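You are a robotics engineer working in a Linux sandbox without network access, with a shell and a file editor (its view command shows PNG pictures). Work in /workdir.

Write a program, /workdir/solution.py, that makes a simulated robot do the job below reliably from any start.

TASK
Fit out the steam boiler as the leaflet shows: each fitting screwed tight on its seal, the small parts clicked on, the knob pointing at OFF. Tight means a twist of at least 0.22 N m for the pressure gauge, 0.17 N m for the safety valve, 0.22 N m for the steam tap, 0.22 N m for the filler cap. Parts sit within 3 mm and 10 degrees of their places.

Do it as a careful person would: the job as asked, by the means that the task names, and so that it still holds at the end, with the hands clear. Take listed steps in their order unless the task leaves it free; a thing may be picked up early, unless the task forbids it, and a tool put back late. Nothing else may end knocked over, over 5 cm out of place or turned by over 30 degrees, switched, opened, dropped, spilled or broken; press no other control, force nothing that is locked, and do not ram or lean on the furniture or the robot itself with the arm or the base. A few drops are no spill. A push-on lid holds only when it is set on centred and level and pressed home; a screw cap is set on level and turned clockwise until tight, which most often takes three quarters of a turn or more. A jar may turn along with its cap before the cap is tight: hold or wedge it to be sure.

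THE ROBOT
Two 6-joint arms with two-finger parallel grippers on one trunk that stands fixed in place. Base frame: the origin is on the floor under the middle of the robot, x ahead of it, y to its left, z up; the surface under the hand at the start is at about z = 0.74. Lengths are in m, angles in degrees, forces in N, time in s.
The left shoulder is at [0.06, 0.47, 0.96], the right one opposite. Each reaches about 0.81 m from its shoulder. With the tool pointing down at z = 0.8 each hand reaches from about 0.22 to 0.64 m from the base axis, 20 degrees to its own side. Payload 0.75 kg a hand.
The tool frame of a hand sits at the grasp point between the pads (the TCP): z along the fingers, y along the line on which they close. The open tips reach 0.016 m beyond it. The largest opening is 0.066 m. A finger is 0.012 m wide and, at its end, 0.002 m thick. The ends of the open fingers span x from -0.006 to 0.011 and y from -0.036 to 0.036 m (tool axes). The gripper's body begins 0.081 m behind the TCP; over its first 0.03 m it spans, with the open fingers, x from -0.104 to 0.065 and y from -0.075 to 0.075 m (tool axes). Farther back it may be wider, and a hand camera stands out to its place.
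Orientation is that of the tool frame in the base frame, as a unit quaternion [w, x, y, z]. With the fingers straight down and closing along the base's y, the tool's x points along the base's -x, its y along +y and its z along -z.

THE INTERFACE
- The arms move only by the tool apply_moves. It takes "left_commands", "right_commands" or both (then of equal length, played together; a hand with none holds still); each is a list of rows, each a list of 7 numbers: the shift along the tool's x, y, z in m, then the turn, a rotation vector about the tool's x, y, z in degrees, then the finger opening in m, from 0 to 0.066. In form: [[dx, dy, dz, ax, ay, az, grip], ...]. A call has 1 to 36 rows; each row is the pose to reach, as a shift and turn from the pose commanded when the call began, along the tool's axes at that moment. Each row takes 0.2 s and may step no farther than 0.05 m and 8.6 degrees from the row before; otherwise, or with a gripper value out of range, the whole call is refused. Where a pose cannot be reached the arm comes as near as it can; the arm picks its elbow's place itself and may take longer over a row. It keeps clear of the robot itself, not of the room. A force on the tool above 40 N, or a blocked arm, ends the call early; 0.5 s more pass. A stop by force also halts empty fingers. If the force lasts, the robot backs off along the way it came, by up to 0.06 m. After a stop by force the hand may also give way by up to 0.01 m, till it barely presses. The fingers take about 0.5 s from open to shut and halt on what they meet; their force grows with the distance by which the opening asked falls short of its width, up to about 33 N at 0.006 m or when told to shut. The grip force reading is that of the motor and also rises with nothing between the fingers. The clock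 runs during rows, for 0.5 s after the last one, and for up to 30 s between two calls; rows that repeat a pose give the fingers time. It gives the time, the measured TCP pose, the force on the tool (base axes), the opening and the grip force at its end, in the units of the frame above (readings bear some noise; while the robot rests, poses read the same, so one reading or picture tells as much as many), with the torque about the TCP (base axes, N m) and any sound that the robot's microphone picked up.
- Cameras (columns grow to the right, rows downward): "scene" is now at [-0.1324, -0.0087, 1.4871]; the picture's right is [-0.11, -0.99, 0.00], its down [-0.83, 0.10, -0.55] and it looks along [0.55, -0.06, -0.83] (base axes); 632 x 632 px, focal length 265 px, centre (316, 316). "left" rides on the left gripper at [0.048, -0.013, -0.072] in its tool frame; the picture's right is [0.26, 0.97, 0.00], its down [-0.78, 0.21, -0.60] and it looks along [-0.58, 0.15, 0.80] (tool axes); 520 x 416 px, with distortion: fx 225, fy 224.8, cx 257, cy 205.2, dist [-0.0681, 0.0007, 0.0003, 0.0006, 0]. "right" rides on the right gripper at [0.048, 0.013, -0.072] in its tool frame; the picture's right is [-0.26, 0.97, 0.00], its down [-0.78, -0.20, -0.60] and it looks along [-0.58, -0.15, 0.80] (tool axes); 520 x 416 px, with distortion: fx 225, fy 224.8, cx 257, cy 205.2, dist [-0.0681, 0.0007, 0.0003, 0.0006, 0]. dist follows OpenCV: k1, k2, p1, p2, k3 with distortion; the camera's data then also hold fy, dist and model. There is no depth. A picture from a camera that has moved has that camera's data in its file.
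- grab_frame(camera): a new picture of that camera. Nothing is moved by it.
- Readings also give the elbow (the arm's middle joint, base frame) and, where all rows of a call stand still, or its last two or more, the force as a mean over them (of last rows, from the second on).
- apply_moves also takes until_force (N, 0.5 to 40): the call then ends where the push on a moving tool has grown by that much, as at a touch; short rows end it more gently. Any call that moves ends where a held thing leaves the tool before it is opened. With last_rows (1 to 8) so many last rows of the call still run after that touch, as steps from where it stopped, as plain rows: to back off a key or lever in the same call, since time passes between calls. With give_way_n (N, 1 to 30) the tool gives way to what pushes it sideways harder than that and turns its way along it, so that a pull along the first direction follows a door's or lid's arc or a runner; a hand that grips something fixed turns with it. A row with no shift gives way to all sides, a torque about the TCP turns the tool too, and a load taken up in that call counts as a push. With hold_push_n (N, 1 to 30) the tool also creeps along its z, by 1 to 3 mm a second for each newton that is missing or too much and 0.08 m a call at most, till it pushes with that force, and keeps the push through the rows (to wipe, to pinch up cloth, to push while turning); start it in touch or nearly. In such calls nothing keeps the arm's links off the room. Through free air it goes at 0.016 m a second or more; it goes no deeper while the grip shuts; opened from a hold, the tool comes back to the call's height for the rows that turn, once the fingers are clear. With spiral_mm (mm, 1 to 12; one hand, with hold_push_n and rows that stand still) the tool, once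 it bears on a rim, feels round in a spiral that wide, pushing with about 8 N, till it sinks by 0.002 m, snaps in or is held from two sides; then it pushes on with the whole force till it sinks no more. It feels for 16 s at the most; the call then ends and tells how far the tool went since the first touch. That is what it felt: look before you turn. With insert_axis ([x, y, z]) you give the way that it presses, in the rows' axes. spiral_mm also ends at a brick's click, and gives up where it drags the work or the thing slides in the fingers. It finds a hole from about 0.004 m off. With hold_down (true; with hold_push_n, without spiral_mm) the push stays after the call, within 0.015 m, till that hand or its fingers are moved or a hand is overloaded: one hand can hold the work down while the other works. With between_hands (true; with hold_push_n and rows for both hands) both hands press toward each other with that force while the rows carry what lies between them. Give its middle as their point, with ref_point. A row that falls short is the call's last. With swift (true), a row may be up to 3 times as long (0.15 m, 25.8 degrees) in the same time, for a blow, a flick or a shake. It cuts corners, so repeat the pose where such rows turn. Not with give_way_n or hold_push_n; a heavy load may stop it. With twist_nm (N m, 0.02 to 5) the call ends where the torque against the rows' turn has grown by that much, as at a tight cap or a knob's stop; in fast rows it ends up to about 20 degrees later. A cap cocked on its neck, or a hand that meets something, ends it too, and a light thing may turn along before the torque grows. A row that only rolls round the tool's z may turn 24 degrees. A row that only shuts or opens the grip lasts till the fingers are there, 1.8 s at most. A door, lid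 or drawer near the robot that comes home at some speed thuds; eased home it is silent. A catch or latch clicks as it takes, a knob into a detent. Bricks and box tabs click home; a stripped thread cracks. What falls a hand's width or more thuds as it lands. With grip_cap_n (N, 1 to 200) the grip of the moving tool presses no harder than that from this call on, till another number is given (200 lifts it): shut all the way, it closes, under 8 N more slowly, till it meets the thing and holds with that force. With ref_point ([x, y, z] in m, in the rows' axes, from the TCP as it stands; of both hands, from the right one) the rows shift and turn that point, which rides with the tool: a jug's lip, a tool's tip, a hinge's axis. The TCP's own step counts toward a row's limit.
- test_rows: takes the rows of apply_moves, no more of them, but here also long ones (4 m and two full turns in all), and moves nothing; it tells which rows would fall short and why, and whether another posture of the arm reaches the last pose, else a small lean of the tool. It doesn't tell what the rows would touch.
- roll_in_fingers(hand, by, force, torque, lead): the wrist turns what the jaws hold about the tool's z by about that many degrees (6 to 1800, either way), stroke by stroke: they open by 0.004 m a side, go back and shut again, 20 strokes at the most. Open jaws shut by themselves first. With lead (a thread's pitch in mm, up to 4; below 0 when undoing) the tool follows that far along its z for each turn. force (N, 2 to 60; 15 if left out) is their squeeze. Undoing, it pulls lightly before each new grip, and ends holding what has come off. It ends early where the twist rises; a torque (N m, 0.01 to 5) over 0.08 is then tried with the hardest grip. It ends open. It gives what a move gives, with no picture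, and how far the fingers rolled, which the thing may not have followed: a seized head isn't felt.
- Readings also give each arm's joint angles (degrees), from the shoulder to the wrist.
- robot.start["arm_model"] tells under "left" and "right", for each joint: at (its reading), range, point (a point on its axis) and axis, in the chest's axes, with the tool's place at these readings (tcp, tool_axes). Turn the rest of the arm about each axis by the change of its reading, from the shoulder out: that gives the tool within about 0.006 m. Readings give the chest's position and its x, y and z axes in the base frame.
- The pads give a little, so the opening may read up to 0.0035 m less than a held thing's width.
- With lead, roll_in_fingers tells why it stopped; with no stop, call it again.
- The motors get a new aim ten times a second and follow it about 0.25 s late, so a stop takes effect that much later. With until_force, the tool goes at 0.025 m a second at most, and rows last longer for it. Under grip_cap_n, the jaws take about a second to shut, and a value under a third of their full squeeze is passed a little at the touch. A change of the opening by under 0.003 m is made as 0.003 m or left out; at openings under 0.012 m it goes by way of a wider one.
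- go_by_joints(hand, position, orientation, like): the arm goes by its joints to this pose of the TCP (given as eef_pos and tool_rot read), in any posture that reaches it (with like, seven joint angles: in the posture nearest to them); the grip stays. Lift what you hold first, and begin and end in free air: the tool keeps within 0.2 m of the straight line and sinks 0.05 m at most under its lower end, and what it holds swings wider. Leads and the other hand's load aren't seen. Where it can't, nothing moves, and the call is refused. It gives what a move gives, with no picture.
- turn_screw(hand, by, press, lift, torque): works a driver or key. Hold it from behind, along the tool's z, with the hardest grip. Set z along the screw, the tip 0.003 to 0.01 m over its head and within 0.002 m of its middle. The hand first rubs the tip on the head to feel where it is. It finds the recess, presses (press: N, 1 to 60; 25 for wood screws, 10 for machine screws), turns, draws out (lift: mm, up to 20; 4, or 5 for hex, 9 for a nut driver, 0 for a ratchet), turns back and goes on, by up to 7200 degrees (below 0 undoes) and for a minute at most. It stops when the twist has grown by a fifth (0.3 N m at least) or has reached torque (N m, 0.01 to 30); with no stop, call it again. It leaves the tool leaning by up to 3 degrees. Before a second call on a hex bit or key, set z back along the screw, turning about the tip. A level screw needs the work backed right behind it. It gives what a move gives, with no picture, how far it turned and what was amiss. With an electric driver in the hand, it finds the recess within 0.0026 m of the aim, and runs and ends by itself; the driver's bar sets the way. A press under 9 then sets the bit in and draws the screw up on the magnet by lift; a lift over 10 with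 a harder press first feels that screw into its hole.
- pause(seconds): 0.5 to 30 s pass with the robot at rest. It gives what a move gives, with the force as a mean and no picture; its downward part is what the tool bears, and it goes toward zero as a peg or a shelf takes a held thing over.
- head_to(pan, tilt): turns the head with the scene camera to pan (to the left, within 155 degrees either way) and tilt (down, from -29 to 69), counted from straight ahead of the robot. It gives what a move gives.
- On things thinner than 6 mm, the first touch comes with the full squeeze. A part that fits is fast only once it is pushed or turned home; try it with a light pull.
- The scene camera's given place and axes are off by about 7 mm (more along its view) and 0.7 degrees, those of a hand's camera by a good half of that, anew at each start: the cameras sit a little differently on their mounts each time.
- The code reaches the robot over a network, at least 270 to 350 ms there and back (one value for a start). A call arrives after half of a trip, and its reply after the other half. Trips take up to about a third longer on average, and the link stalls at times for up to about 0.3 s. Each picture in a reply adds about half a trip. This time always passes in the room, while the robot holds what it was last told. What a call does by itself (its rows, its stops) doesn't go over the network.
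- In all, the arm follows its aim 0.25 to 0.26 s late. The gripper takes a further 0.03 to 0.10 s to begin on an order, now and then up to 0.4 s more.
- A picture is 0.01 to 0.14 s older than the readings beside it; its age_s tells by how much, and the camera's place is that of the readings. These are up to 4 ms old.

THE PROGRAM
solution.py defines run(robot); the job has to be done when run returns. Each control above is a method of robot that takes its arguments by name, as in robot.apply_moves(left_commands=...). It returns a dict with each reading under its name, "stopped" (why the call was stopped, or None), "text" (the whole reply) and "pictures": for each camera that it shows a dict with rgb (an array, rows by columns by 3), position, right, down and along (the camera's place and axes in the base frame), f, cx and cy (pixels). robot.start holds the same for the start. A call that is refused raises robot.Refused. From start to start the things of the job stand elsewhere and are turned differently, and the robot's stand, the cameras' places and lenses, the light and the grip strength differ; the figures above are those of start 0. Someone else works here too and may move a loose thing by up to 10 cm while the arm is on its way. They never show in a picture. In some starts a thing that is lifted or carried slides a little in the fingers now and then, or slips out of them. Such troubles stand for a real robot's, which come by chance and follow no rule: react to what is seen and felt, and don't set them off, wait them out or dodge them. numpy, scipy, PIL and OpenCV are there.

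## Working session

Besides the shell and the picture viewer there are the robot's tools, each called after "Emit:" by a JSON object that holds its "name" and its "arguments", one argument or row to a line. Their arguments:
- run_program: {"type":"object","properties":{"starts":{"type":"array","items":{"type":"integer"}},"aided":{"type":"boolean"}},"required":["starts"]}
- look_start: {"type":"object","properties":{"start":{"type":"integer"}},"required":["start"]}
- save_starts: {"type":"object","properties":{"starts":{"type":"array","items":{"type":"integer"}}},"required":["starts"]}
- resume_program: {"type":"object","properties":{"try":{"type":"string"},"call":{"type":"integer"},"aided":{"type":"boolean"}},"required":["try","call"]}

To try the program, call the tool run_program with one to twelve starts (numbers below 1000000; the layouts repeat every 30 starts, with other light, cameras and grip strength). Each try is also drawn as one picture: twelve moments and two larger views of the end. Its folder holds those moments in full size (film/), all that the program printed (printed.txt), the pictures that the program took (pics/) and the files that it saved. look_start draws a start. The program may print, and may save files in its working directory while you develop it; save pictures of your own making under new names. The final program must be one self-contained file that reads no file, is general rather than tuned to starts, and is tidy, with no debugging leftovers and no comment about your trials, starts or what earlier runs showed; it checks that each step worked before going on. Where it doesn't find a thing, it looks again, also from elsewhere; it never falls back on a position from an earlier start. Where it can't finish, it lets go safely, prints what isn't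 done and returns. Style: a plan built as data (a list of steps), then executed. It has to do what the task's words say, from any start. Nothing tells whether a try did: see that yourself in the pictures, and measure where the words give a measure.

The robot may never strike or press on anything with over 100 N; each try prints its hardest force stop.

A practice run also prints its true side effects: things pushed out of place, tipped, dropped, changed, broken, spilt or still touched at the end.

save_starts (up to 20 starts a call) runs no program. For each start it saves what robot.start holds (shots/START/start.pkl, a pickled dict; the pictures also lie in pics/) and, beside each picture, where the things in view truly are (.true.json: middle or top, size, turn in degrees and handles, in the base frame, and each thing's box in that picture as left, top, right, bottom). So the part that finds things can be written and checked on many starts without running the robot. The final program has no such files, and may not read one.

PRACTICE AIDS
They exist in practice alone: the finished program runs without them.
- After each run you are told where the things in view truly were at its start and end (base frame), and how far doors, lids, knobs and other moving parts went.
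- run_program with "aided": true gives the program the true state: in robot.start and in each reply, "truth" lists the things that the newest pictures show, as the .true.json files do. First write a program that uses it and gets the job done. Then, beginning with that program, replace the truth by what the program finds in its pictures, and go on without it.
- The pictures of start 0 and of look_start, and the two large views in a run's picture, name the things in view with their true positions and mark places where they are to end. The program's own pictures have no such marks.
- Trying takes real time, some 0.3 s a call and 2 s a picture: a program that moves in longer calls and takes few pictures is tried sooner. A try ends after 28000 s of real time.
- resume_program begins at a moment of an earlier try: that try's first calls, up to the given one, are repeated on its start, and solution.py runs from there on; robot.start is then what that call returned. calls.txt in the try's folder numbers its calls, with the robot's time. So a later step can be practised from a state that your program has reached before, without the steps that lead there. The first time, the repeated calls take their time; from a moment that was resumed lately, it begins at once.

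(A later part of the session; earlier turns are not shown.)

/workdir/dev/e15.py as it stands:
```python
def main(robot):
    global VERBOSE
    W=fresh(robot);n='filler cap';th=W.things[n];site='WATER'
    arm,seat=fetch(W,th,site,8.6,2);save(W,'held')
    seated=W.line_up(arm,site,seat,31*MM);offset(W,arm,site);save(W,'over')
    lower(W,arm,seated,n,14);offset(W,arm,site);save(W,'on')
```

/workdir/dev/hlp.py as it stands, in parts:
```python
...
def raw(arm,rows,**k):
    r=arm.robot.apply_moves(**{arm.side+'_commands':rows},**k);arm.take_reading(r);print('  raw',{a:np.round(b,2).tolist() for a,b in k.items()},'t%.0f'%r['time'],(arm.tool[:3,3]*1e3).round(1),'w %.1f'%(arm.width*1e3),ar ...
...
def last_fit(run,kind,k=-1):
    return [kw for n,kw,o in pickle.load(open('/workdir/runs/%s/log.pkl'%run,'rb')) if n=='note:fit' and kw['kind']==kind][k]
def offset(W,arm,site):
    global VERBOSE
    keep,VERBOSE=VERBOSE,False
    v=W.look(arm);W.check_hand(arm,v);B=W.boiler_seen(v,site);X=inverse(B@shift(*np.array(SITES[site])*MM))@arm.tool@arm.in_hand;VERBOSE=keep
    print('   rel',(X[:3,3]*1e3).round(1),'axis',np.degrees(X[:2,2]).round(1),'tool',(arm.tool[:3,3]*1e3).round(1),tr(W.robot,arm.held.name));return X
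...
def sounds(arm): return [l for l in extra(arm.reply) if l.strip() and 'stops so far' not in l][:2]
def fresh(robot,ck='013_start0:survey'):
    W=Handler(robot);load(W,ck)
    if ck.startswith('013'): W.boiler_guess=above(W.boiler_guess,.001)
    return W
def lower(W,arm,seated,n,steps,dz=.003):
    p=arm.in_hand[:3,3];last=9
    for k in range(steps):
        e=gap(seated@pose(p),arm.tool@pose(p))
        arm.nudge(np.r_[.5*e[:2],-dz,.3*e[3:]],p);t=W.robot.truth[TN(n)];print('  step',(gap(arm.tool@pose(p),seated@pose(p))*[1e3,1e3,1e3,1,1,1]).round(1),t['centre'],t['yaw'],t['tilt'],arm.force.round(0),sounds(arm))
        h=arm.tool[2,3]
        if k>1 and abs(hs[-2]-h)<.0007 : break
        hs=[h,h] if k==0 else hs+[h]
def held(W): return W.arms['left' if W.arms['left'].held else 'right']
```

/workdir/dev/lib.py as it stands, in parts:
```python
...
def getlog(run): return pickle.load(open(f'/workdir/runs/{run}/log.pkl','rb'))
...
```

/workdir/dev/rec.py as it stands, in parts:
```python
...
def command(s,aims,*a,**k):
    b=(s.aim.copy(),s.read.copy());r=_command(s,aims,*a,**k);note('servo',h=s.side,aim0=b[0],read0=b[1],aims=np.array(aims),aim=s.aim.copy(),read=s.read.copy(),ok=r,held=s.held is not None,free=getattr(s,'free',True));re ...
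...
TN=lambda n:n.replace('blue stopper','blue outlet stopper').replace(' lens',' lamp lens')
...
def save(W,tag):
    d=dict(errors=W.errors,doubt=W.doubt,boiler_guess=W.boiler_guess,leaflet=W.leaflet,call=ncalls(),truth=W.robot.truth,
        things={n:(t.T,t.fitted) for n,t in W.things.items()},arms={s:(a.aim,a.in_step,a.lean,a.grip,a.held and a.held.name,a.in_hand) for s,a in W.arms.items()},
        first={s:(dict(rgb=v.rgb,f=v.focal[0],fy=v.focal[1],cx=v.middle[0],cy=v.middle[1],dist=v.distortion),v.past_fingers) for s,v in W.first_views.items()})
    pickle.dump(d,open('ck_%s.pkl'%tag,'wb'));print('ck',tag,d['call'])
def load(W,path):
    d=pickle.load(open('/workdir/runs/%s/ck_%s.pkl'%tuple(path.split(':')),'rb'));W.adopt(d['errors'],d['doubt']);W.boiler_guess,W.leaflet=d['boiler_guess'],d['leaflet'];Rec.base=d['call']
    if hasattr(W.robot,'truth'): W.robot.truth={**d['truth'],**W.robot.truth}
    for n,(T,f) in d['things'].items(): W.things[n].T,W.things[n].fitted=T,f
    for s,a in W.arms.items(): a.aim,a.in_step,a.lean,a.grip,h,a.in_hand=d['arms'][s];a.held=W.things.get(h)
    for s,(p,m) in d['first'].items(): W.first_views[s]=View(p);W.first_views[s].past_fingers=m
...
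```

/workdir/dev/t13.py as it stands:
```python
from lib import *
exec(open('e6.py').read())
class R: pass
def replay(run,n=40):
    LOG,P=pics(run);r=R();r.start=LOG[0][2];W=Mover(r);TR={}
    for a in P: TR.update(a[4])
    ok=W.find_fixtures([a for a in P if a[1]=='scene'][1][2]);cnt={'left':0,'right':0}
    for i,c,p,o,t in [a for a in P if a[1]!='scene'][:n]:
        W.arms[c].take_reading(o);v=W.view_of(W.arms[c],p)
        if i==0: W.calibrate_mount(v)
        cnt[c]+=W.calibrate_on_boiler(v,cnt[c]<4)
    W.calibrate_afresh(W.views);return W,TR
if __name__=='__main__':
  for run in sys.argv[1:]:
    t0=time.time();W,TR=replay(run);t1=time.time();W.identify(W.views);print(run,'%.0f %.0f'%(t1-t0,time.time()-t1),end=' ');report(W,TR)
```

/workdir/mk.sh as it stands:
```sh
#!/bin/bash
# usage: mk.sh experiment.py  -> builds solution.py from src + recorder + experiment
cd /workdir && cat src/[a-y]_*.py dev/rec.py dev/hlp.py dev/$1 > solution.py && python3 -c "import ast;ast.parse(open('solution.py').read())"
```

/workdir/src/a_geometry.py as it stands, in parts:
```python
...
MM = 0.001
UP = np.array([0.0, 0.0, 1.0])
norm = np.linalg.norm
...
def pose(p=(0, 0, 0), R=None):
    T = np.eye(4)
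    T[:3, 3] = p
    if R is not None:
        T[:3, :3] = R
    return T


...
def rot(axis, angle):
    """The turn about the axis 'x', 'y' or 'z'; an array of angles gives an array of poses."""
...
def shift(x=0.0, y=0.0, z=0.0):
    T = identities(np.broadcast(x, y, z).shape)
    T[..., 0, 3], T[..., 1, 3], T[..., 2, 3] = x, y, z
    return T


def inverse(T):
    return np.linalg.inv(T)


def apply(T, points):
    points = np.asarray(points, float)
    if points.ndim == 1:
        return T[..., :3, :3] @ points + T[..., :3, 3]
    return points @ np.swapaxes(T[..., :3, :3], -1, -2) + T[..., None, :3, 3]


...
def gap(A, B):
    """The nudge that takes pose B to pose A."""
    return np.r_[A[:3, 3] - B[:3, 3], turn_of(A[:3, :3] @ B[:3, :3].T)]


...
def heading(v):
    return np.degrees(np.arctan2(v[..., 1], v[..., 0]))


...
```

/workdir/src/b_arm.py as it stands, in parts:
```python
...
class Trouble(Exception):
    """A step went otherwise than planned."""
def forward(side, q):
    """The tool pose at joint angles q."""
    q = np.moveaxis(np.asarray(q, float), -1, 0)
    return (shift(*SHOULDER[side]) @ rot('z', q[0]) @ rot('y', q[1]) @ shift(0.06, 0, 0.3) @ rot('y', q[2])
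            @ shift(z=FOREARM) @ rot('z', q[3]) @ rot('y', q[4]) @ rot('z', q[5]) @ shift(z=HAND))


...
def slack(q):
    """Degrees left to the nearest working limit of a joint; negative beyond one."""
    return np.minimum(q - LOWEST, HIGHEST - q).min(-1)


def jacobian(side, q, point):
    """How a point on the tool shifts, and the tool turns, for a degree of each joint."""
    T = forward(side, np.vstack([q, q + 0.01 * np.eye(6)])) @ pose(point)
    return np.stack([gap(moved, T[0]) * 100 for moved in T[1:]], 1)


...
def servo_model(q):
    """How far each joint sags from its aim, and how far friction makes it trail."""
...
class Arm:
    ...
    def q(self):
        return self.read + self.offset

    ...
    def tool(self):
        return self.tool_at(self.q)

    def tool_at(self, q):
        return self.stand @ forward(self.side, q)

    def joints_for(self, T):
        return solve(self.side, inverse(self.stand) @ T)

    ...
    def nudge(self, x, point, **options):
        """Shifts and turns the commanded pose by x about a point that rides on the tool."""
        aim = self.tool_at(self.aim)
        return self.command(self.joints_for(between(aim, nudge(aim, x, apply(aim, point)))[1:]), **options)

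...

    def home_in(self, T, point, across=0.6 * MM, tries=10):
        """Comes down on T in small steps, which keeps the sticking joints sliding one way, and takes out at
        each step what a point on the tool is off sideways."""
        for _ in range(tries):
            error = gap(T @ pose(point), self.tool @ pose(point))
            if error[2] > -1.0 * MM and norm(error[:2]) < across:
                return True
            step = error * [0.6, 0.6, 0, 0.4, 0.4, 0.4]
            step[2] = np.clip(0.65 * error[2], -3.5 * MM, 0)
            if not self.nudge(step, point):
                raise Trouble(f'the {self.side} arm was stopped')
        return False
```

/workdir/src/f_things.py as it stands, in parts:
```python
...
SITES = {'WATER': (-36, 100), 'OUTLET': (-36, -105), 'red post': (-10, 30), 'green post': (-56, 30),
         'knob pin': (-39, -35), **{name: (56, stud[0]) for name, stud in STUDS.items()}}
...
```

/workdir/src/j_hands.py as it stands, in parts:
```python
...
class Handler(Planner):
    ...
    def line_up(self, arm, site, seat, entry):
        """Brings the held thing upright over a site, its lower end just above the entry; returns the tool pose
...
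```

```bash
cd /workdir; cat dev/t20.py dev/lib.py dev/fake.py; python3 - <<'EOF'
import pickle,numpy as np
np.set_printoptions(precision=3,suppress=True)
for r in ['013_start0','042_start1','042_start2','042_start3','042_start6']:
    d=pickle.load(open('runs/%s/ck_survey.pkl'%r,'rb'));print(r,d['call'],d['boiler_guess'][:3,3],{n:(None if T is None else tuple(T[:2,3].round(2).tolist())) for n,(T,f) in d['things'].items() if 'seal' not in n})
EOF
```

```text
from t13 import *
exec(open('e7.py').read().split('def main')[0])
import t13;t13.Mover=Handler
W,TR=replay('012_start'+sys.argv[1]);W.identify(W.views)
for n,site,z,s in (('black seal','WATER',9,0),('green seal','STEAM',9,0),('red seal','SAFETY',9,0),('blue seal','GAUGE',9,0),('strainer','WATER',9,0),('filler cap','WATER',9,3),('safety valve','SAFETY',9,3),('steam tap','STEAM',9,3),('pressure gauge','GAUGE',9,3),('red handwheel','STEAM',55,0),('green lens','green post',0,0),('red lens','red post',0,0),('blue stopper','OUTLET',4,0),('heat knob','knob pin',0,0)):
    th=W.things[n];t=time.process_time();g=goals_for(W,th,site,z,s);cost,arm,grasp,place,final=W.plan_transfer(th,g,W.bulks([th]))
    print(th.name,th.centre,'cost %.1f'%cost,arm.side,'final',final,'tilts %.0f %.0f'%(angle_between((th.T@grasp)[:3,2],-UP),angle_between((place@grasp)[:3,2],-UP)),place[:3,3],'cpu %.1f'%(time.process_time()-t))
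    th.T=g[0][0]
import os;os.environ['OMP_NUM_THREADS']=os.environ['OPENBLAS_NUM_THREADS']='1'
import sys,glob,pickle,json,time
exec(''.join(open(f).read() for f in sorted(glob.glob('/workdir/src/[a-y]_*.py'))))
np.set_printoptions(precision=2,suppress=True,linewidth=200)
def getlog(run): return pickle.load(open(f'/workdir/runs/{run}/log.pkl','rb'))
def things_of(t): return {a['name']:a for a in (t.get('things',[]) if isinstance(t,dict) else t or [])}
def pics(run):
    """(index in log, camera, picture dict, last reading, truth)"""
    LOG=getlog(run);files={c:sorted(glob.glob(f'/workdir/runs/{run}/pics/*_{c}.png')) for c in('left','right','scene')};cnt={c:0 for c in files};out=[];last=None
    for i,(n,a,o) in enumerate(LOG):
        if 'left_eef_pos' in o: last=o
        for c,p in o.get('pictures',{}).items():
            f=files[c][cnt[c]];cnt[c]+=1;p=dict(p);p['rgb']=cv2.imread(f)[:,:,::-1].copy();p['file']=f;out.append((i,c,p,last,things_of(o.get('truth'))))
    return LOG,out
def overlay(v,outs,scale=3,crop=True,size=256,flip=True):
    im=cv2.resize(v.rgb[:,:,::-1].copy(),None,fx=scale,fy=scale,interpolation=cv2.INTER_CUBIC);U=[]
    for o in outs:
        if not o.count: continue
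        uv=v.project(o.points);U.append(uv)
        for p,g in zip(uv,o.weight*(np.abs(o.offset)<0.8)): cv2.circle(im,tuple(np.round(((p+0.5)*scale-0.5)*8).astype(int)),7,(255,255,0) if g>0.25 else (255,0,255),-1,cv2.LINE_AA,3)
    if crop and U:
        U=np.vstack(U);a,b=U.min(0),U.max(0);m=((a+b)/2*scale).astype(int)+900;r=min(int(max((b-a).max(),20)*scale*.62),890);im=cv2.copyMakeBorder(im,900,900,900,900,0)[m[1]-r:m[1]+r,m[0]-r:m[0]+r]
    if crop: im=cv2.resize(im,(size,size),interpolation=cv2.INTER_AREA)
    return np.ascontiguousarray(im[::-1,::-1] if flip else im)
def sheet(ims,cols,out='/workdir/dev/m.png'):
    ims=list(ims)
    while len(ims)%cols: ims.append(ims[0]*0)
    cv2.imwrite(out,np.vstack([np.hstack(ims[i:i+cols]) for i in range(0,len(ims),cols)]))
def scatter(panels,cols=3,size=(380,260),out='/tmp/m.png'):
    ims=[]
    for title,x,y in panels:
        im=np.full((size[1],size[0],3),255,np.uint8);x,y=np.asarray(x,float),np.asarray(y,float);lo=np.array([x.min(),y.min()]);hi=np.array([x.max(),y.max()])+1e-9
        f=lambda a,b:(int(10+(a-lo[0])/(hi[0]-lo[0])*(size[0]-20)),int(size[1]-10-(b-lo[1])/(hi[1]-lo[1])*(size[1]-35)))
        cv2.line(im,f(lo[0],0),f(hi[0],0),(200,200,200));cv2.line(im,f(0,lo[1]),f(0,hi[1]),(200,200,200))
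        for a,b in zip(x,y): cv2.circle(im,f(a,b),2,(160,0,0),-1)
        cv2.putText(im,'%s x[%.2f %.2f] y[%.2f %.2f]'%(title,lo[0],hi[0],lo[1],hi[1]),(3,14),0,.42,(0,0,0),1);cv2.rectangle(im,(0,0),(size[0]-1,size[1]-1),(0,0,0));ims.append(im)
    sheet(ims,cols,out)
# dry run with an ideal robot
import sys,pickle,json,numpy as np,time
sys.path.insert(0,'/workdir');import solution as S
class R:
    class Refused(Exception): pass
    def __init__(s,n):
        s.start=pickle.load(open(f'/workdir/shots/{n}/start.pkl','rb'));s.o=dict(s.start);s.t=0;s.n=0;s.p=0
        s.start['truth']=sum((json.load(open(f'/workdir/shots/{n}/pics/000_{c}.true.json'))['things'] for c in('scene','left','right')),[])
    def set(s,h,T):
        x,y,z,w=S.Rotation.from_matrix(T[:3,:3]).as_quat();s.o[h+'_eef_pos']=T[:3,3];s.o[h+'_tool_rot']=[w,x,y,z];s.o.update(stopped=None,time=s.t);s.n+=1;return dict(s.o)
    def get(s,h): w,x,y,z=s.o[h+'_tool_rot'];return S.pose(s.o[h+'_eef_pos'],S.Rotation.from_quat([x,y,z,w]).as_matrix())
    def go_by_joints(s,hand,position,orientation,like): w,x,y,z=orientation;return s.set(hand,S.pose(position,S.Rotation.from_quat([x,y,z,w]).as_matrix()))
    def apply_moves(s,**k):
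        for h in S.SIDES:
            if h+'_commands' in k:
                r=np.array(k[h+'_commands']);d=np.diff(np.vstack([np.zeros(7),r]),axis=0);assert np.linalg.norm(d[:,:3],axis=1).max()<0.05;s.t+=len(r)*.2+.9
                if np.linalg.norm(d[:,3:6],axis=1).max()>8.6: print('rotvec step',np.linalg.norm(d[:,3:6],axis=1).max())
                o=s.set(h,s.get(h)@S.pose(r[-1,:3],S.turn(r[-1,3:6])))
        return o
    def grab_frame(s,camera): s.p+=1;return {'text':'','pictures':{}}
r=R(int(sys.argv[1]));t=time.time();S.main(S.Rec(r));print('sim',r.t,'calls',r.n,'pics',r.p,'cpu',time.time()-t)
013_start0 52 [ 0.437 -0.     0.839] {'fitting board': (0.5, -0.3), 'stopper stand': (0.3, -0.21), 'filler cap': None, 'pressure gauge': (0.57, -0.43), 'strainer': (0.29, 0.23), 'red handwheel': (0.37, -0.26), 'safety valve': (0.62, -0.27), 'steam tap': (0.29, -0.38), 'heat knob': (0.69, -0.18), 'blue stopper': (0.37, -0.45), 'green lens': (0.31, -0.01), 'red lens': (0.59, 0.04)}
042_start1 48 [0.487 0.054 0.84 ] {'fitting board': (0.63, -0.27), 'stopper stand': (0.35, -0.16), 'filler cap': (0.46, -0.18), 'pressure gauge': (0.33, -0.06), 'strainer': (0.43, 0.48), 'red handwheel': (0.37, 0.02), 'safety valve': (0.56, -0.36), 'steam tap': None, 'heat knob': (0.59, -0.41), 'blue stopper': (0.34, -0.34), 'green lens': (0.34, 0.13), 'red lens': (0.41, 0.27)}
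042_start2 51 [ 0.481 -0.05   0.84 ] {'fitting board': (0.58, -0.39), 'stopper stand': (0.35, -0.25), 'filler cap': (0.61, -0.38), 'pressure gauge': (0.34, -0.14), 'strainer': (0.33, 0.28), 'red handwheel': (0.53, -0.55), 'safety valve': (0.61, -0.46), 'steam tap': (0.69, -0.07), 'heat knob': (0.34, -0.43), 'blue stopper': (0.44, -0.27), 'green lens': (0.56, 0.15), 'red lens': (0.32, 0.07)}
042_start3 50 [ 0.484 -0.054  0.84 ] {'fitting board': (0.54, -0.35), 'stopper stand': (0.35, -0.26), 'filler cap': (0.56, -0.52), 'pressure gauge': (0.68, -0.44), 'strainer': (0.36, 0.2), 'red handwheel': (0.46, -0.49), 'safety valve': (0.63, -0.24), 'steam tap': (0.38, -0.52), 'heat knob': (0.36, -0.14), 'blue stopper': (0.33, 0.14), 'green lens': (0.4, 0.26), 'red lens': (0.48, 0.36)}
042_start6 46 [0.489 0.057 0.84 ] {'fitting board': (0.62, -0.3), 'stopper stand': (0.35, -0.16), 'filler cap': (0.48, -0.15), 'pressure gauge': (0.34, -0.37), 'strainer': (0.54, 0.35), 'red handwheel': (0.35, -0.1), 'safety valve': (0.32, -0.09), 'steam tap': (0.53, -0.23), 'heat knob': (0.27, -0.07), 'blue stopper': (0.41, -0.22), 'green lens': (0.33, 0.1), 'red lens': (0.61, 0.44)}
```

```bash
cd /workdir; sed -i "s/W=fresh(robot);/W=fresh(robot,'042_start1:survey');/" dev/e15.py; ./mk.sh e15.py
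```

```text
(no output)
```

Emit:
{"name": "resume_program", "arguments": {
  "try": "042_start1",
  "call": 48,
  "aided": true
}}

```text
start 1: the program ran to its end; ended at 162 s after 31 calls; force stops 0; side effects: boiler filler is still touched; picture: runs/048_start1/film.png
truly, at the start (base frame, m): blue seal middle [0.507, 0.446, 0.764], turned -89.0 degrees; red seal middle [0.509, 0.376, 0.764], turned -89.0 degrees; green seal middle [0.582, 0.448, 0.764], turned -89.0 degrees; black seal middle [0.584, 0.378, 0.764], turned -89.0 degrees; strainer middle [0.413, 0.493, 0.759], turned 38.0 degrees; pressure gauge middle [0.33, -0.059, 0.762], turned 100.0 degrees; safety valve middle [0.553, -0.322, 0.762], turned -156.0 degrees; filler cap middle [0.459, -0.173, 0.763], turned 165.0 degrees; red handwheel middle [0.369, 0.024, 0.748], turned -173.0 degrees; red lamp lens middle [0.399, 0.274, 0.748], turned -76.0 degrees; green lamp lens middle [0.341, 0.134, 0.748], turned -123.0 degrees; heat knob middle [0.592, -0.402, 0.75], turned -164.0 degrees; blue outlet stopper middle [0.361, -0.346, 0.75], turned -136.0 degrees; stopper stand middle [0.355, -0.155, 0.75], turned -90.0 degrees
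truly, at the end (base frame, m): blue seal middle [0.507, 0.446, 0.764], turned -89.0 degrees; red seal middle [0.509, 0.376, 0.764], turned -89.0 degrees; green seal middle [0.582, 0.448, 0.764], turned -89.0 degrees; black seal middle [0.584, 0.378, 0.764], turned -89.0 degrees; strainer middle [0.413, 0.493, 0.759], turned 38.0 degrees; pressure gauge middle [0.33, -0.059, 0.762], turned 100.0 degrees; safety valve middle [0.553, -0.322, 0.762], turned -156.0 degrees; filler cap middle [0.454, 0.158, 0.896], turned -120.0 degrees; red handwheel middle [0.369, 0.024, 0.748], turned -173.0 degrees; red lamp lens middle [0.399, 0.274, 0.748], turned -76.0 degrees; green lamp lens middle [0.341, 0.134, 0.748], turned -123.0 degrees; heat knob middle [0.592, -0.402, 0.75], turned -164.0 degrees; blue outlet stopper middle [0.361, -0.346, 0.75], turned -136.0 degrees; seal board middle [0.548, 0.412, 0.754], turned -89.0 degrees; leaflet middle [0.8, 0.084, 0.873], turned -85.0 degrees; stopper stand middle [0.355, -0.155, 0.75], turned -90.0 degrees
filler cap cost 2.1 right final True tilts 52 52 cpu 0.2
 #1 confirm 0.56 filler cap d=[-3.1 -2.1 -0.4 -0.2  0.  -2.8] tilt 0.3 (0)
 #2 confirm 0.40 filler cap d=[-0.2  0.1 -0.6 -0.1  0.   4.7] tilt 0.4 (0)
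 #3 hand 0.37 filler cap d=[-0.1  0.2  1.2  0.1 -0.2 -1.7] tilt 0.4 (0)
  taken t132 w 48.5 g 9.9 F [  6.  10. -10.] []
ck held 59
 #4 hand 0.32 filler cap d=[ 0.3  1.4 -0.6 -1.7  0.2  0.1] tilt 1.8 (2)
 #5 boiler 0.56 [ 0.6 -1.4 -1.5  0.3  0.2 -0.1]
 #6 hand 0.49 filler cap d=[ 0.1  0.3 -2.4 -1.   0.1 -0.9] tilt 0.6 (0)
 #7 boiler 0.62 [ 0.5 -0.  -0.3  0.3  0.1  0. ]
   rel [-0.1 -0.7 34.1] axis [-0.1  1.1] tool [455.9 138.8 915.3] filler cap [0.454, 0.157, 0.896] yaw -120.0 tilt 1
ck over 72
  step [ 0.   0.2 23.7  0.6 -0.4 -0. ] [0.454, 0.158, 0.896] -120.0 1 [15. 17. -1.] []
  step [-0.2 -1.1 22.2  0.1 -0.2 -0.1] [0.454, 0.157, 0.895] -120.0 1 [-6. -8. -2.] []
  step [-0.5 -0.4 22.6  0.3 -0.3  0.1] [0.454, 0.157, 0.895] -120.0 1 [4. 2. 0.] []
  step [-0.3  0.2 23.6  0.5 -0.5  0.1] [0.454, 0.158, 0.896] -120.0 1 [-4. -6.  2.] []
  step [-0.1  0.3 23.7  0.6 -0.2 -0.2] [0.454, 0.158, 0.896] -120.0 1 [-3. -4.  3.] []
  step [ 0.5  0.6 23.8  0.6 -0.4 -0.3] [0.454, 0.158, 0.896] -120.0 1 [-11. -14.   2.] []
   rel [ 0.4  0.5 34.4] axis [-1. -1.] tool [456.2 139.4 915.4] filler cap [0.454, 0.158, 0.896] yaw -120.0 tilt 1
ck on 79
```

```bash
cd /workdir; ls runs/048_start1/pics runs/048_start1/film; cat dev/mont.py; python3 dev/mont.py /tmp/m.png 1 2 1 $(ls runs/048_start1/pics/*right.png | tail -4)
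```

```text
runs/048_start1/film:
00_0s.png
01_13s.png
02_30s.png
03_45s.png
04_58s.png
05_71s.png
06_87s.png
07_102s.png
08_118s.png
09_132s.png
10_149s.png
11_162s.png

runs/048_start1/pics:
064_right.json
064_right.png
067_right.json
067_right.png
069_right.json
069_right.png
078_right.json
078_right.png
081_right.json
081_right.png
083_right.json
083_right.png
093_right.json
093_right.png
101_right.json
101_right.png
import sys,cv2,numpy as np
# usage: mont.py out scale cols rot files...
out=sys.argv[1];sc=float(sys.argv[2]);cols=int(sys.argv[3]);rot=int(sys.argv[4]);ims=[]
for f in sys.argv[5:]:
    crop=None
    if '@' in f: f,c=f.split('@');crop=[int(x) for x in c.split(',')]
    im=cv2.imread(f)
    if crop: im=im[crop[1]:crop[3],crop[0]:crop[2]]
    if rot: im=im[::-1,::-1]
    im=cv2.resize(im,None,fx=sc,fy=sc,interpolation=cv2.INTER_CUBIC if sc>=1 else cv2.INTER_AREA)
    cv2.putText(im,f.split('/')[-1][:-4],(2,12),0,0.45,(0,255,255),1)
    ims.append(im)
H=max(i.shape[0] for i in ims);W=max(i.shape[1] for i in ims)
rows=-(-len(ims)//cols)
M=np.zeros((rows*H,cols*W,3),np.uint8)
for k,i in enumerate(ims): M[k//cols*H:k//cols*H+i.shape[0],k%cols*W:k%cols*W+i.shape[1]]=i
cv2.imwrite(out,M)
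```

View /tmp/m.png

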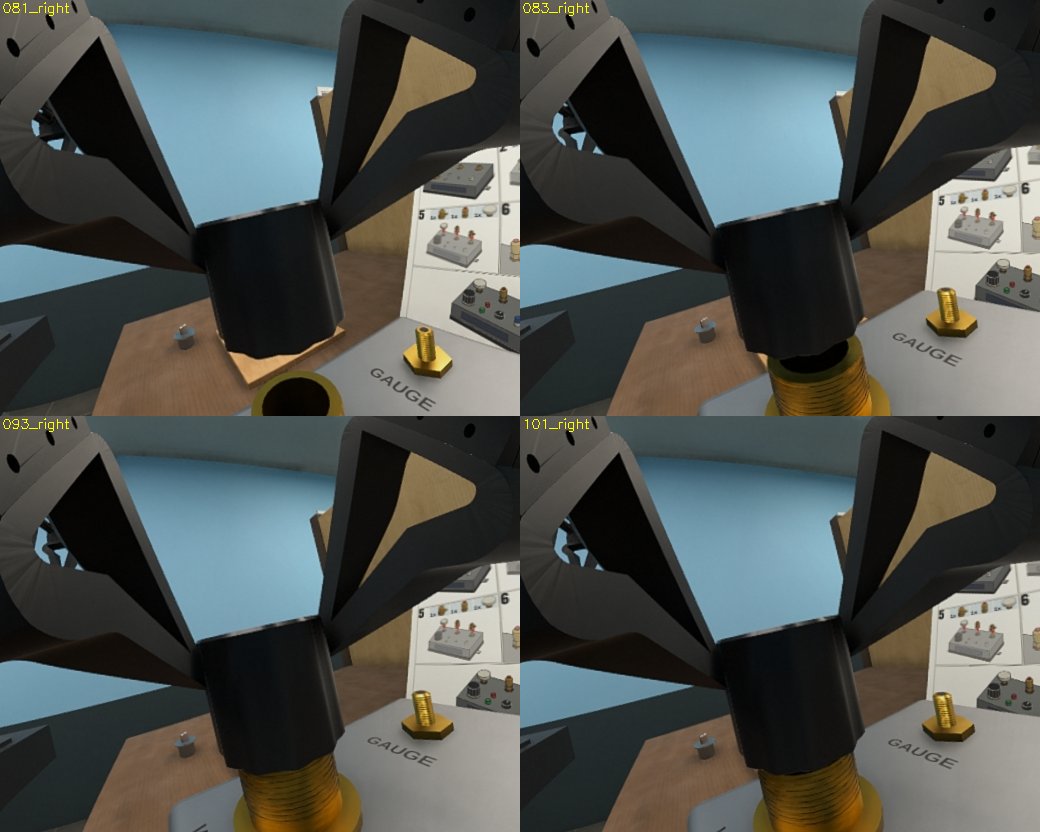

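View /workdir/runs/048_start1/film.png

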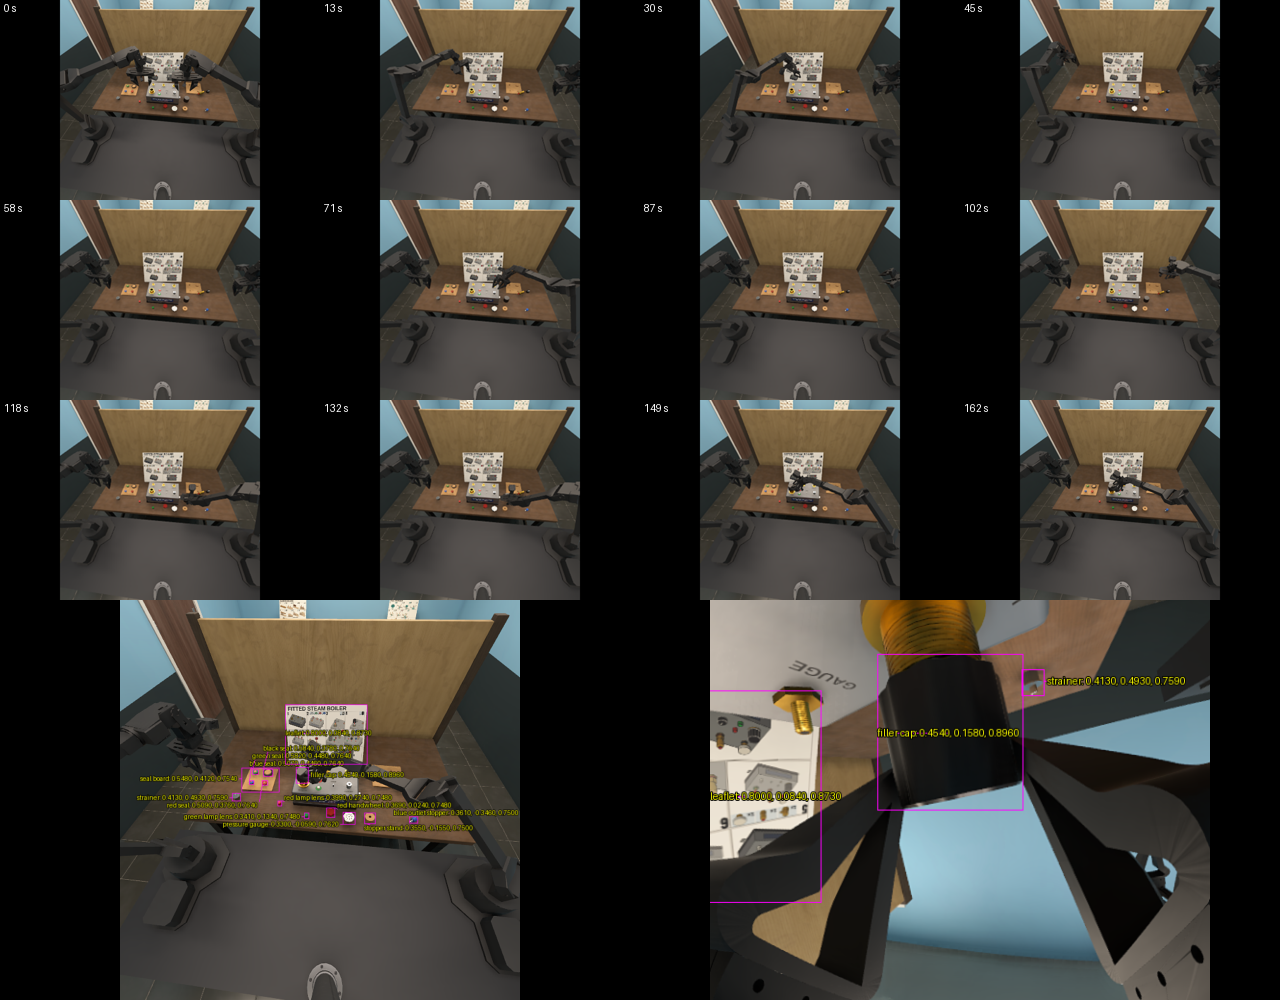

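```bash
cd /workdir; cat >> dev/hlp.py <<'EOF'
def twist(W,arm,n,axis_point,angle,steps=1,dz=0,**k):
    for _ in range(steps):
        A=arm.tool_at(arm.aim);c=apply(A@inverse(arm.tool),axis_point)
        path=arm.joints_for(np.array([nudge(A,[0,0,dz*f,0,0,angle*f],c) for f in np.linspace(0,1,int(abs(angle)/2)+2)[1:]]))
        ok=arm.command(path,pace=.5,**k);t=W.robot.truth[TN(n)];tq=np.array(arm.reply[arm.side+'_ft_torque'])
        print('  tw',t['centre'],t['yaw'],t['tilt'],'toolz %.1f head %.1f'%(arm.tool[2,3]*1e3,heading(arm.tool[:3,1])),'F',arm.force.round(0),'Tz %.2f Ttool %.2f'%(tq[2],tq@arm.tool[:3,2]),'lead',(arm.aim-arm.read).round(1),'slack %.0f'%slack(arm.q),sounds(arm))
        if not ok: return False
    return True
EOF
cat > dev/e16.py <<'EOF'
def main(robot):
    global VERBOSE
    VERBOSE=False
    W=fresh(robot,'048_start1:on');n='filler cap';th=W.things[n];site='WATER';arm=held(W)
    print(arm.q.round(0))
    twist(W,arm,n,apply(arm.tool@arm.in_hand,[0,0,0]),-8,4)
    offset(W,arm,site)
    down=(arm.tool[:3,:3].T@-UP).tolist();raw(arm,[[0]*7]*5,hold_push_n=10,spiral_mm=4,insert_axis=down);X=offset(W,arm,site)
EOF
./mk.sh e16.py
```

```text
(no output)
```

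Emit:
{"name": "resume_program", "arguments": {
  "try": "048_start1",
  "call": 79,
  "aided": true
}}

```text
start 1: the program ran to its end; ended at 182 s after 7 calls; force stops 0; side effects: boiler filler is still touched; picture: runs/049_start1/film.png
truly, at the start (base frame, m): blue seal middle [0.507, 0.446, 0.764], turned -89.0 degrees; red seal middle [0.509, 0.376, 0.764], turned -89.0 degrees; green seal middle [0.582, 0.448, 0.764], turned -89.0 degrees; black seal middle [0.584, 0.378, 0.764], turned -89.0 degrees; strainer middle [0.413, 0.493, 0.759], turned 38.0 degrees; pressure gauge middle [0.33, -0.059, 0.762], turned 100.0 degrees; safety valve middle [0.553, -0.322, 0.762], turned -156.0 degrees; filler cap middle [0.459, -0.173, 0.763], turned 165.0 degrees; red handwheel middle [0.369, 0.024, 0.748], turned -173.0 degrees; red lamp lens middle [0.399, 0.274, 0.748], turned -76.0 degrees; green lamp lens middle [0.341, 0.134, 0.748], turned -123.0 degrees; heat knob middle [0.592, -0.402, 0.75], turned -164.0 degrees; blue outlet stopper middle [0.361, -0.346, 0.75], turned -136.0 degrees; stopper stand middle [0.355, -0.155, 0.75], turned -90.0 degrees
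truly, at the end (base frame, m): blue seal middle [0.507, 0.446, 0.764], turned -89.0 degrees; red seal middle [0.509, 0.376, 0.764], turned -89.0 degrees; green seal middle [0.582, 0.448, 0.764], turned -89.0 degrees; black seal middle [0.584, 0.378, 0.764], turned -89.0 degrees; strainer middle [0.413, 0.493, 0.759], turned 38.0 degrees; pressure gauge middle [0.33, -0.059, 0.762], turned 100.0 degrees; safety valve middle [0.553, -0.322, 0.762], turned -156.0 degrees; filler cap middle [0.459, 0.158, 0.894], turned -154.0 degrees; red handwheel middle [0.369, 0.024, 0.748], turned -173.0 degrees; red lamp lens middle [0.399, 0.274, 0.748], turned -76.0 degrees; green lamp lens middle [0.341, 0.134, 0.748], turned -123.0 degrees; heat knob middle [0.592, -0.402, 0.75], turned -164.0 degrees; seal board middle [0.548, 0.412, 0.754], turned -89.0 degrees; leaflet middle [0.8, 0.084, 0.873], turned -85.0 degrees; stopper stand middle [0.355, -0.155, 0.75], turned -90.0 degrees
[ 52.  54.  49.  40.  30. -49.]
  tw [0.455, 0.157, 0.894] -129.0 1 toolz 911.4 head 156.1 F [ 6.  5. -0.] Tz -0.03 Ttool 0.19 lead [ 0.1 -1.8  0.4  0.8 -0.4 -1.3] slack 7 []
  tw [0.455, 0.156, 0.894] -137.0 1 toolz 911.4 head 148.2 F [14. 18.  2.] Tz 0.10 Ttool 0.09 lead [ 0.1 -1.8 -0.  -0.8  0.1  0.5] slack 2 []
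  tw [0.457, 0.154, 0.896] -146.0 1 toolz 913.5 head 139.7 F [-1. -5. -1.] Tz 0.15 Ttool 0.08 lead [ 0.2 -1.4 -0.6 -0.2  0.   0.2] slack 4 []
  tw [0.458, 0.154, 0.909] -154.0 2 toolz 925.9 head 131.6 F [-10. -24.   2.] Tz 0.25 Ttool 0.02 lead [ 0.2 -0.5 -1.2  0.   0.6 -0.2] slack 11 []
   rel [ 6.8 -2.4 47.1] axis [-4.1 -1. ] tool [455.5 139.8 925.9] filler cap [0.459, 0.154, 0.91] yaw -154.0 tilt 2
!! 85 stopped in row 5 (right hand): it sank and bears again, or is held from two sides; the com
  raw {'hold_push_n': 10, 'spiral_mm': 4, 'insert_axis': [0.86, 0.04, 0.51]} t181 [456.8 143.9 902.2] w 48.1 [0. 2. 1.] ['the right tool went since the first touch: [0.0, 0.0004, -0.0091]', 'stopped in row 5 (right hand): it sank and bears again, or is held from two sides; the commanded pose is now the measured one']
Traceback (most recent call last):
  File "solution.py", line 1501, in run
    try: main(Rec(robot))
         ~~~~^^^^^^^^^^^^
  File "solution.py", line 1612, in main
    down=(arm.tool[:3,:3].T@-UP).tolist();raw(arm,[[0]*7]*5,hold_push_n=10,spiral_mm=4,insert_axis=down);X=offset(W,arm,site)
                                                                                                           ~~~~~~^^^^^^^^^^^^
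  File "solution.py", line 1566, in offset
    v=W.look(arm);W.check_hand(arm,v);B=W.boiler_seen(v,site);X=inverse(B@shift(*np.array(SITES[site])*MM))@arm.tool@arm.in_hand;VERBOSE=keep
                  ~~~~~~~~~~~~^^^^^^^
  File "solution.py", line 1431, in check_hand
    raise Trouble(f'the {thing.name} is not seen in the hand')
<run_path>.Trouble: the filler cap is not seen in the hand
```

```bash
cd /workdir/dev; cat > t29.py <<'EOF'
from lib import *
L=getlog(sys.argv[1]);S=[k for n,k,o in L if n=='note:servo']
for k in S[int(sys.argv[2]):]:
    q=k['read'];sag,fr=servo_model(q)
    print('daim',(k['aim']-k['aim0']).round(2),'dread',(k['read']-k['read0']).round(2),'lean',((k['aim']-k['read']+sag)/fr).round(1),'dz aim %.1f read %.1f'%tuple(1e3*(forward(k['h'],k[a])[2,3]-forward(k['h'],k[a+'0'])[2,3]) for a in('aim','read')))
print(q,sag,fr)
EOF
python3 t29.py 048_start1 -16; python3 t29.py 049_start1 0
```

```text
daim [   2.06   26.42  -78.21  126.      2.58 -170.45] dread [   1.78   24.66  -77.2   124.88    2.68 -169.59] lean [ 2.3  1.  -1.1  1.7  0.3 -1.1] dz aim 140.0 read 144.5
daim [-0.44 -3.25  7.38  6.88 -6.89 -6.97] dread [-0.03 -0.4   6.45  7.23 -6.48 -7.41] lean [-1.2 -1.   2.5 -0.1 -1.1  0.7] dz aim 5.5 read -23.8
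daim [-0.6  -0.06  1.17  3.6  -0.76 -3.96] dread [-0.58 -0.13  0.89  2.6  -0.41 -2.67] lean [-1.4 -1.   3.7  4.9 -2.2 -4.5] dz aim -2.9 read -1.5
daim [ 0.04  0.14  0.47  0.97 -0.47 -1.15] dread [-0.01  0.08  0.42  0.74 -0.34 -0.77] lean [-1.  -0.9  3.9  6.  -2.6 -6. ] dz aim -3.5 read -2.7
daim [ 0.03  0.2   0.31  0.77 -0.41 -0.96] dread [-0.02 -0.01  0.97  2.24 -0.94 -2.78] lean [-0.5 -0.8  1.3 -1.3 -0.9  1.2] dz aim -3.3 read -3.1
daim [ 0.02  0.16 -0.15 -0.39  0.01  0.41] dread [-0.01 -0.04  0.12  0.15 -0.15 -0.2 ] lean [-0.2 -0.6  0.2 -4.  -0.3  3.7] dz aim -1.3 read -0.0
daim [ 0.03  0.17 -0.18 -0.45  0.06  0.5 ] dread [-0.02  0.04 -0.75 -1.83  0.56  2.09] lean [ 0.2 -0.5  2.5  2.9 -2.  -2.7] dz aim -1.3 read 2.2
daim [ 0.07  0.15  0.23  0.46 -0.23 -0.51] dread [ 0.01  0.07 -0.18  0.21  0.05 -0.27] lean [ 0.7 -0.5  4.1  4.1 -2.9 -3.6] dz aim -2.8 read 0.7
daim [ 0.06  0.09  0.39  0.45 -0.29 -0.5 ] dread [ 0.02 -0.04  0.44  0.68 -0.66 -0.8 ] lean [ 1.1 -0.4  3.9  3.  -1.7 -2.4] dz aim -3.2 read -1.0
daim [ 0.06  0.06  0.25  0.11 -0.04 -0.1 ] dread [ 0.08 -0.02  0.86  0.89 -0.55 -0.98] lean [ 0.9 -0.3  1.5 -1.   0.   1.1] dz aim -2.6 read -4.4
daim [ 0.    0.25  0.    0.13 -0.06 -0.15] dread [-0.    0.    0.06  0.32 -0.12 -0.3 ] lean [ 1.  -0.2  1.2 -1.9  0.2  1.7] dz aim -3.0 read 0.1
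daim [-0.    0.24  0.    0.04 -0.03 -0.07] dread [-0.   -0.02  0.08 -0.7   0.21  0.73] lean [ 1.   0.   0.9  1.8 -0.6 -1.5] dz aim -3.0 read -1.5
daim [ 0.01  0.36 -0.14  0.24 -0.09 -0.27] dread [ 0.    0.02 -0.01  0.5  -0.04 -0.63] lean [ 1.1  0.3  0.4  0.5 -0.8 -0.1] dz aim -3.0 read 0.4
daim [ 0.    0.32 -0.11  0.09 -0.08 -0.09] dread [ 0.03 -0.05  0.02  0.14 -0.2  -0.22] lean [ 0.8  0.6 -0.2  0.3 -0.4  0.4] dz aim -3.0 read 1.0
daim [-0.01  0.28 -0.07  0.03 -0.01 -0.  ] dread [ 0.    0.05 -0.12 -0.19  0.    0.63] lean [ 0.6  0.7  0.   1.4 -0.4 -2.1] dz aim -3.0 read 0.1
daim [-0.02  0.26 -0.03  0.11  0.   -0.21] dread [ 0.02  0.03  0.03  0.05 -0.27 -0.23] lean [ 0.3  0.9 -0.2  1.6  0.5 -2. ] dz aim -3.0 read -0.0
[ 51.2   53.23  48.44  44.4   28.94 -47.64] [ 0.    2.04  0.39 -0.18  0.19  0.  ] [0.12 1.38 0.24 0.2  0.3  0.25]
daim [  2.48  -2.41   4.61 -12.42  -8.18  15.93] dread [  2.4   -1.4    3.8  -12.66  -8.07  16.87] lean [ 1.2  0.2  3.8  3.4 -0.5 -5.2] dz aim 0.0 read -6.8
daim [  2.59  -1.01   1.92 -26.14  -4.38  30.01] dread [  2.6   -1.01   2.36 -24.53  -4.83  28.21] lean [ 1.1  0.2  1.8 -4.3  1.   2. ] dz aim 0.0 read -2.0
daim [  2.61   0.26  -0.53 -30.6    2.    34.53] dread [  2.53  -0.08   0.09 -31.2    2.05  34.79] lean [ 1.8  0.4 -1.1 -0.8  0.8  1. ] dz aim 0.0 read -0.9
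daim [  2.56   1.42  -2.74 -17.61   6.88  21.37] dread [  2.53   0.44  -2.2  -17.88   6.35  21.77] lean [ 2.   1.1 -3.4  0.9  2.5 -0.6] dz aim 0.0 read 9.3
[ 61.24  51.14  52.41 -41.9   24.66  53.84] [0.   2.02 0.39 0.15 0.19 0.  ] [0.12 1.38 0.23 0.2  0.3  0.25]
```

```bash
cd /workdir; python3 - <<'EOF'
import re
p='src/b_arm.py';s=open(p).read()
i=s.index('    def home_in(')
s=s[:i]+'''    def step_down(self, x, point, **options):
        """Moves a point on the tool by a small nudge x. The shoulder, whose friction is the largest, only ever
        sinks; the wrist makes up for that by a slight tilt."""
        weights = np.array([1 / 0.3 / MM] * 2 + [1 / MM, 1.2, 1.2, 0.7])
        rates = np.vstack([weights[:, None] * jacobian(self.side, self.q, point), 0.25 * np.eye(6)])
        wanted = np.r_[weights * x, np.zeros(6)]
        step = np.linalg.lstsq(rates, wanted, rcond=None)[0]
        if step[1] < 0:
            step = np.linalg.lstsq(rates * [1, 0, 1, 1, 1, 1], wanted, rcond=None)[0]
        sag, friction = servo_model(self.q)
        step[1] += max(0, (self.read - sag + 0.85 * friction - self.aim)[1])
        self.lean[1] = 1
        if not self.command([self.aim + step], **options):
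            raise Trouble(f'the {self.side} arm was stopped')

    def home_in(self, T, point, across=0.6 * MM, tries=10):
        """Comes down on T in small steps, and takes out at each what a point on the tool is off sideways."""
        for _ in range(tries):
            error = gap(T @ pose(point), self.tool @ pose(point))
            if error[2] > -1.0 * MM and norm(error[:2]) < across:
                return True
            step = error * [0.6, 0.6, 0, 0.4, 0.4, 0.4]
            step[2] = np.clip(0.65 * error[2], -3.5 * MM, 1 * MM)
            self.step_down(step, point)
        return False
'''
open(p,'w').write(s)
p='dev/hlp.py';s=open(p).read()
s=s.replace("arm.nudge(np.r_[.5*e[:2],-dz,.3*e[3:]],p);","arm.step_down(np.r_[.5*e[:2],-dz,.3*e[3:]],p);").replace("arm.force.round(0),sounds(arm))\n        h=","arm.force.round(0),leans(arm),sounds(arm))\n        h=")
s+="def leans(arm): s,f=servo_model(arm.q);return ((arm.aim-arm.read+s)/f).round(1)\n"
open(p,'w').write(s)
EOF
cat > dev/e16.py <<'EOF'
def main(robot):
    global VERBOSE
    VERBOSE=False
    W=fresh(robot,'048_start1:held');n='filler cap';th=W.things[n];site='WATER';arm=held(W)
    seat=shift(*np.array(SITES[site])*MM,8.6*MM)@rot('z',heading((inverse(W.boiler)@last_fit('048_start1','hand')['T'])[:2,0]))
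    seated=W.line_up(arm,site,seat,32*MM);offset(W,arm,site);save(W,'over')
    lower(W,arm,seated,n,14);offset(W,arm,site);save(W,'on')
EOF
./mk.sh e16.py
```

```text
(no output)
```

Emit:
{"name": "resume_program", "arguments": {
  "try": "048_start1",
  "call": 59,
  "aided": true
}}

```text
start 1: the program ran to its end; ended at 159 s after 18 calls; force stops 0; side effects: boiler filler is still touched; picture: runs/050_start1/film.png
truly, at the start (base frame, m): blue seal middle [0.507, 0.446, 0.764], turned -89.0 degrees; red seal middle [0.509, 0.376, 0.764], turned -89.0 degrees; green seal middle [0.582, 0.448, 0.764], turned -89.0 degrees; black seal middle [0.584, 0.378, 0.764], turned -89.0 degrees; strainer middle [0.413, 0.493, 0.759], turned 38.0 degrees; pressure gauge middle [0.33, -0.059, 0.762], turned 100.0 degrees; safety valve middle [0.553, -0.322, 0.762], turned -156.0 degrees; filler cap middle [0.459, -0.173, 0.763], turned 165.0 degrees; red handwheel middle [0.369, 0.024, 0.748], turned -173.0 degrees; red lamp lens middle [0.399, 0.274, 0.748], turned -76.0 degrees; green lamp lens middle [0.341, 0.134, 0.748], turned -123.0 degrees; heat knob middle [0.592, -0.402, 0.75], turned -164.0 degrees; blue outlet stopper middle [0.361, -0.346, 0.75], turned -136.0 degrees; stopper stand middle [0.355, -0.155, 0.75], turned -90.0 degrees
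truly, at the end (base frame, m): blue seal middle [0.507, 0.446, 0.764], turned -89.0 degrees; red seal middle [0.509, 0.376, 0.764], turned -89.0 degrees; green seal middle [0.582, 0.448, 0.764], turned -89.0 degrees; black seal middle [0.584, 0.378, 0.764], turned -89.0 degrees; strainer middle [0.413, 0.493, 0.759], turned 38.0 degrees; pressure gauge middle [0.33, -0.059, 0.762], turned 100.0 degrees; filler cap middle [0.455, 0.158, 0.894], turned -125.0 degrees; red handwheel middle [0.369, 0.024, 0.748], turned -173.0 degrees; red lamp lens middle [0.399, 0.274, 0.748], turned -76.0 degrees; green lamp lens middle [0.341, 0.134, 0.748], turned -123.0 degrees; blue outlet stopper middle [0.361, -0.346, 0.75], turned -136.0 degrees; seal board middle [0.548, 0.412, 0.754], turned -89.0 degrees; leaflet middle [0.8, 0.084, 0.873], turned -85.0 degrees; stopper stand middle [0.355, -0.155, 0.75], turned -90.0 degrees
   rel [ 0.   1.1 31.9] axis [0.2 1.2] tool [456.2 140.5 914.2] filler cap [0.454, 0.157, 0.895] yaw -124.0 tilt 1
ck over 71
  step [ 0.8  1.6 26.2  0.3 -0.1  0.4] [0.455, 0.158, 0.897] -124.0 1 [5. 4. 5.] [ 2.1  0.9  2.9 -1.5 -2.5  0.3] []
  step [ 1.   1.6 24.1  0.1 -0.6  0. ] [0.455, 0.158, 0.895] -125.0 1 [5. 4. 4.] [ 0.3  1.   2.6  3.1 -0.6 -2.1] []
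  step [ 1.6  2.3 23.1  0.5 -0.4 -0.4] [0.455, 0.158, 0.894] -125.0 2 [-0. -1.  4.] [ 0.3  0.9  3.7  2.   0.5 -3. ] []
  step [ 1.2  2.5 22.8  0.7  0.  -0.4] [0.455, 0.158, 0.894] -125.0 1 [15. 17.  6.] [ 0.6  0.9  5.   0.   0.6 -3.4] []
  step [ 1.4  2.5 22.6  0.8 -0.1 -0.4] [0.455, 0.158, 0.894] -125.0 2 [13. 15.  6.] [ 0.4  0.9  6.  -0.3  1.2 -3.8] []
   rel [ 0.6  2.8 30.2] axis [0.4 1.7] tool [457.3 142.6 912. ] filler cap [0.455, 0.158, 0.894] yaw -125.0 tilt 1
ck on 77
```

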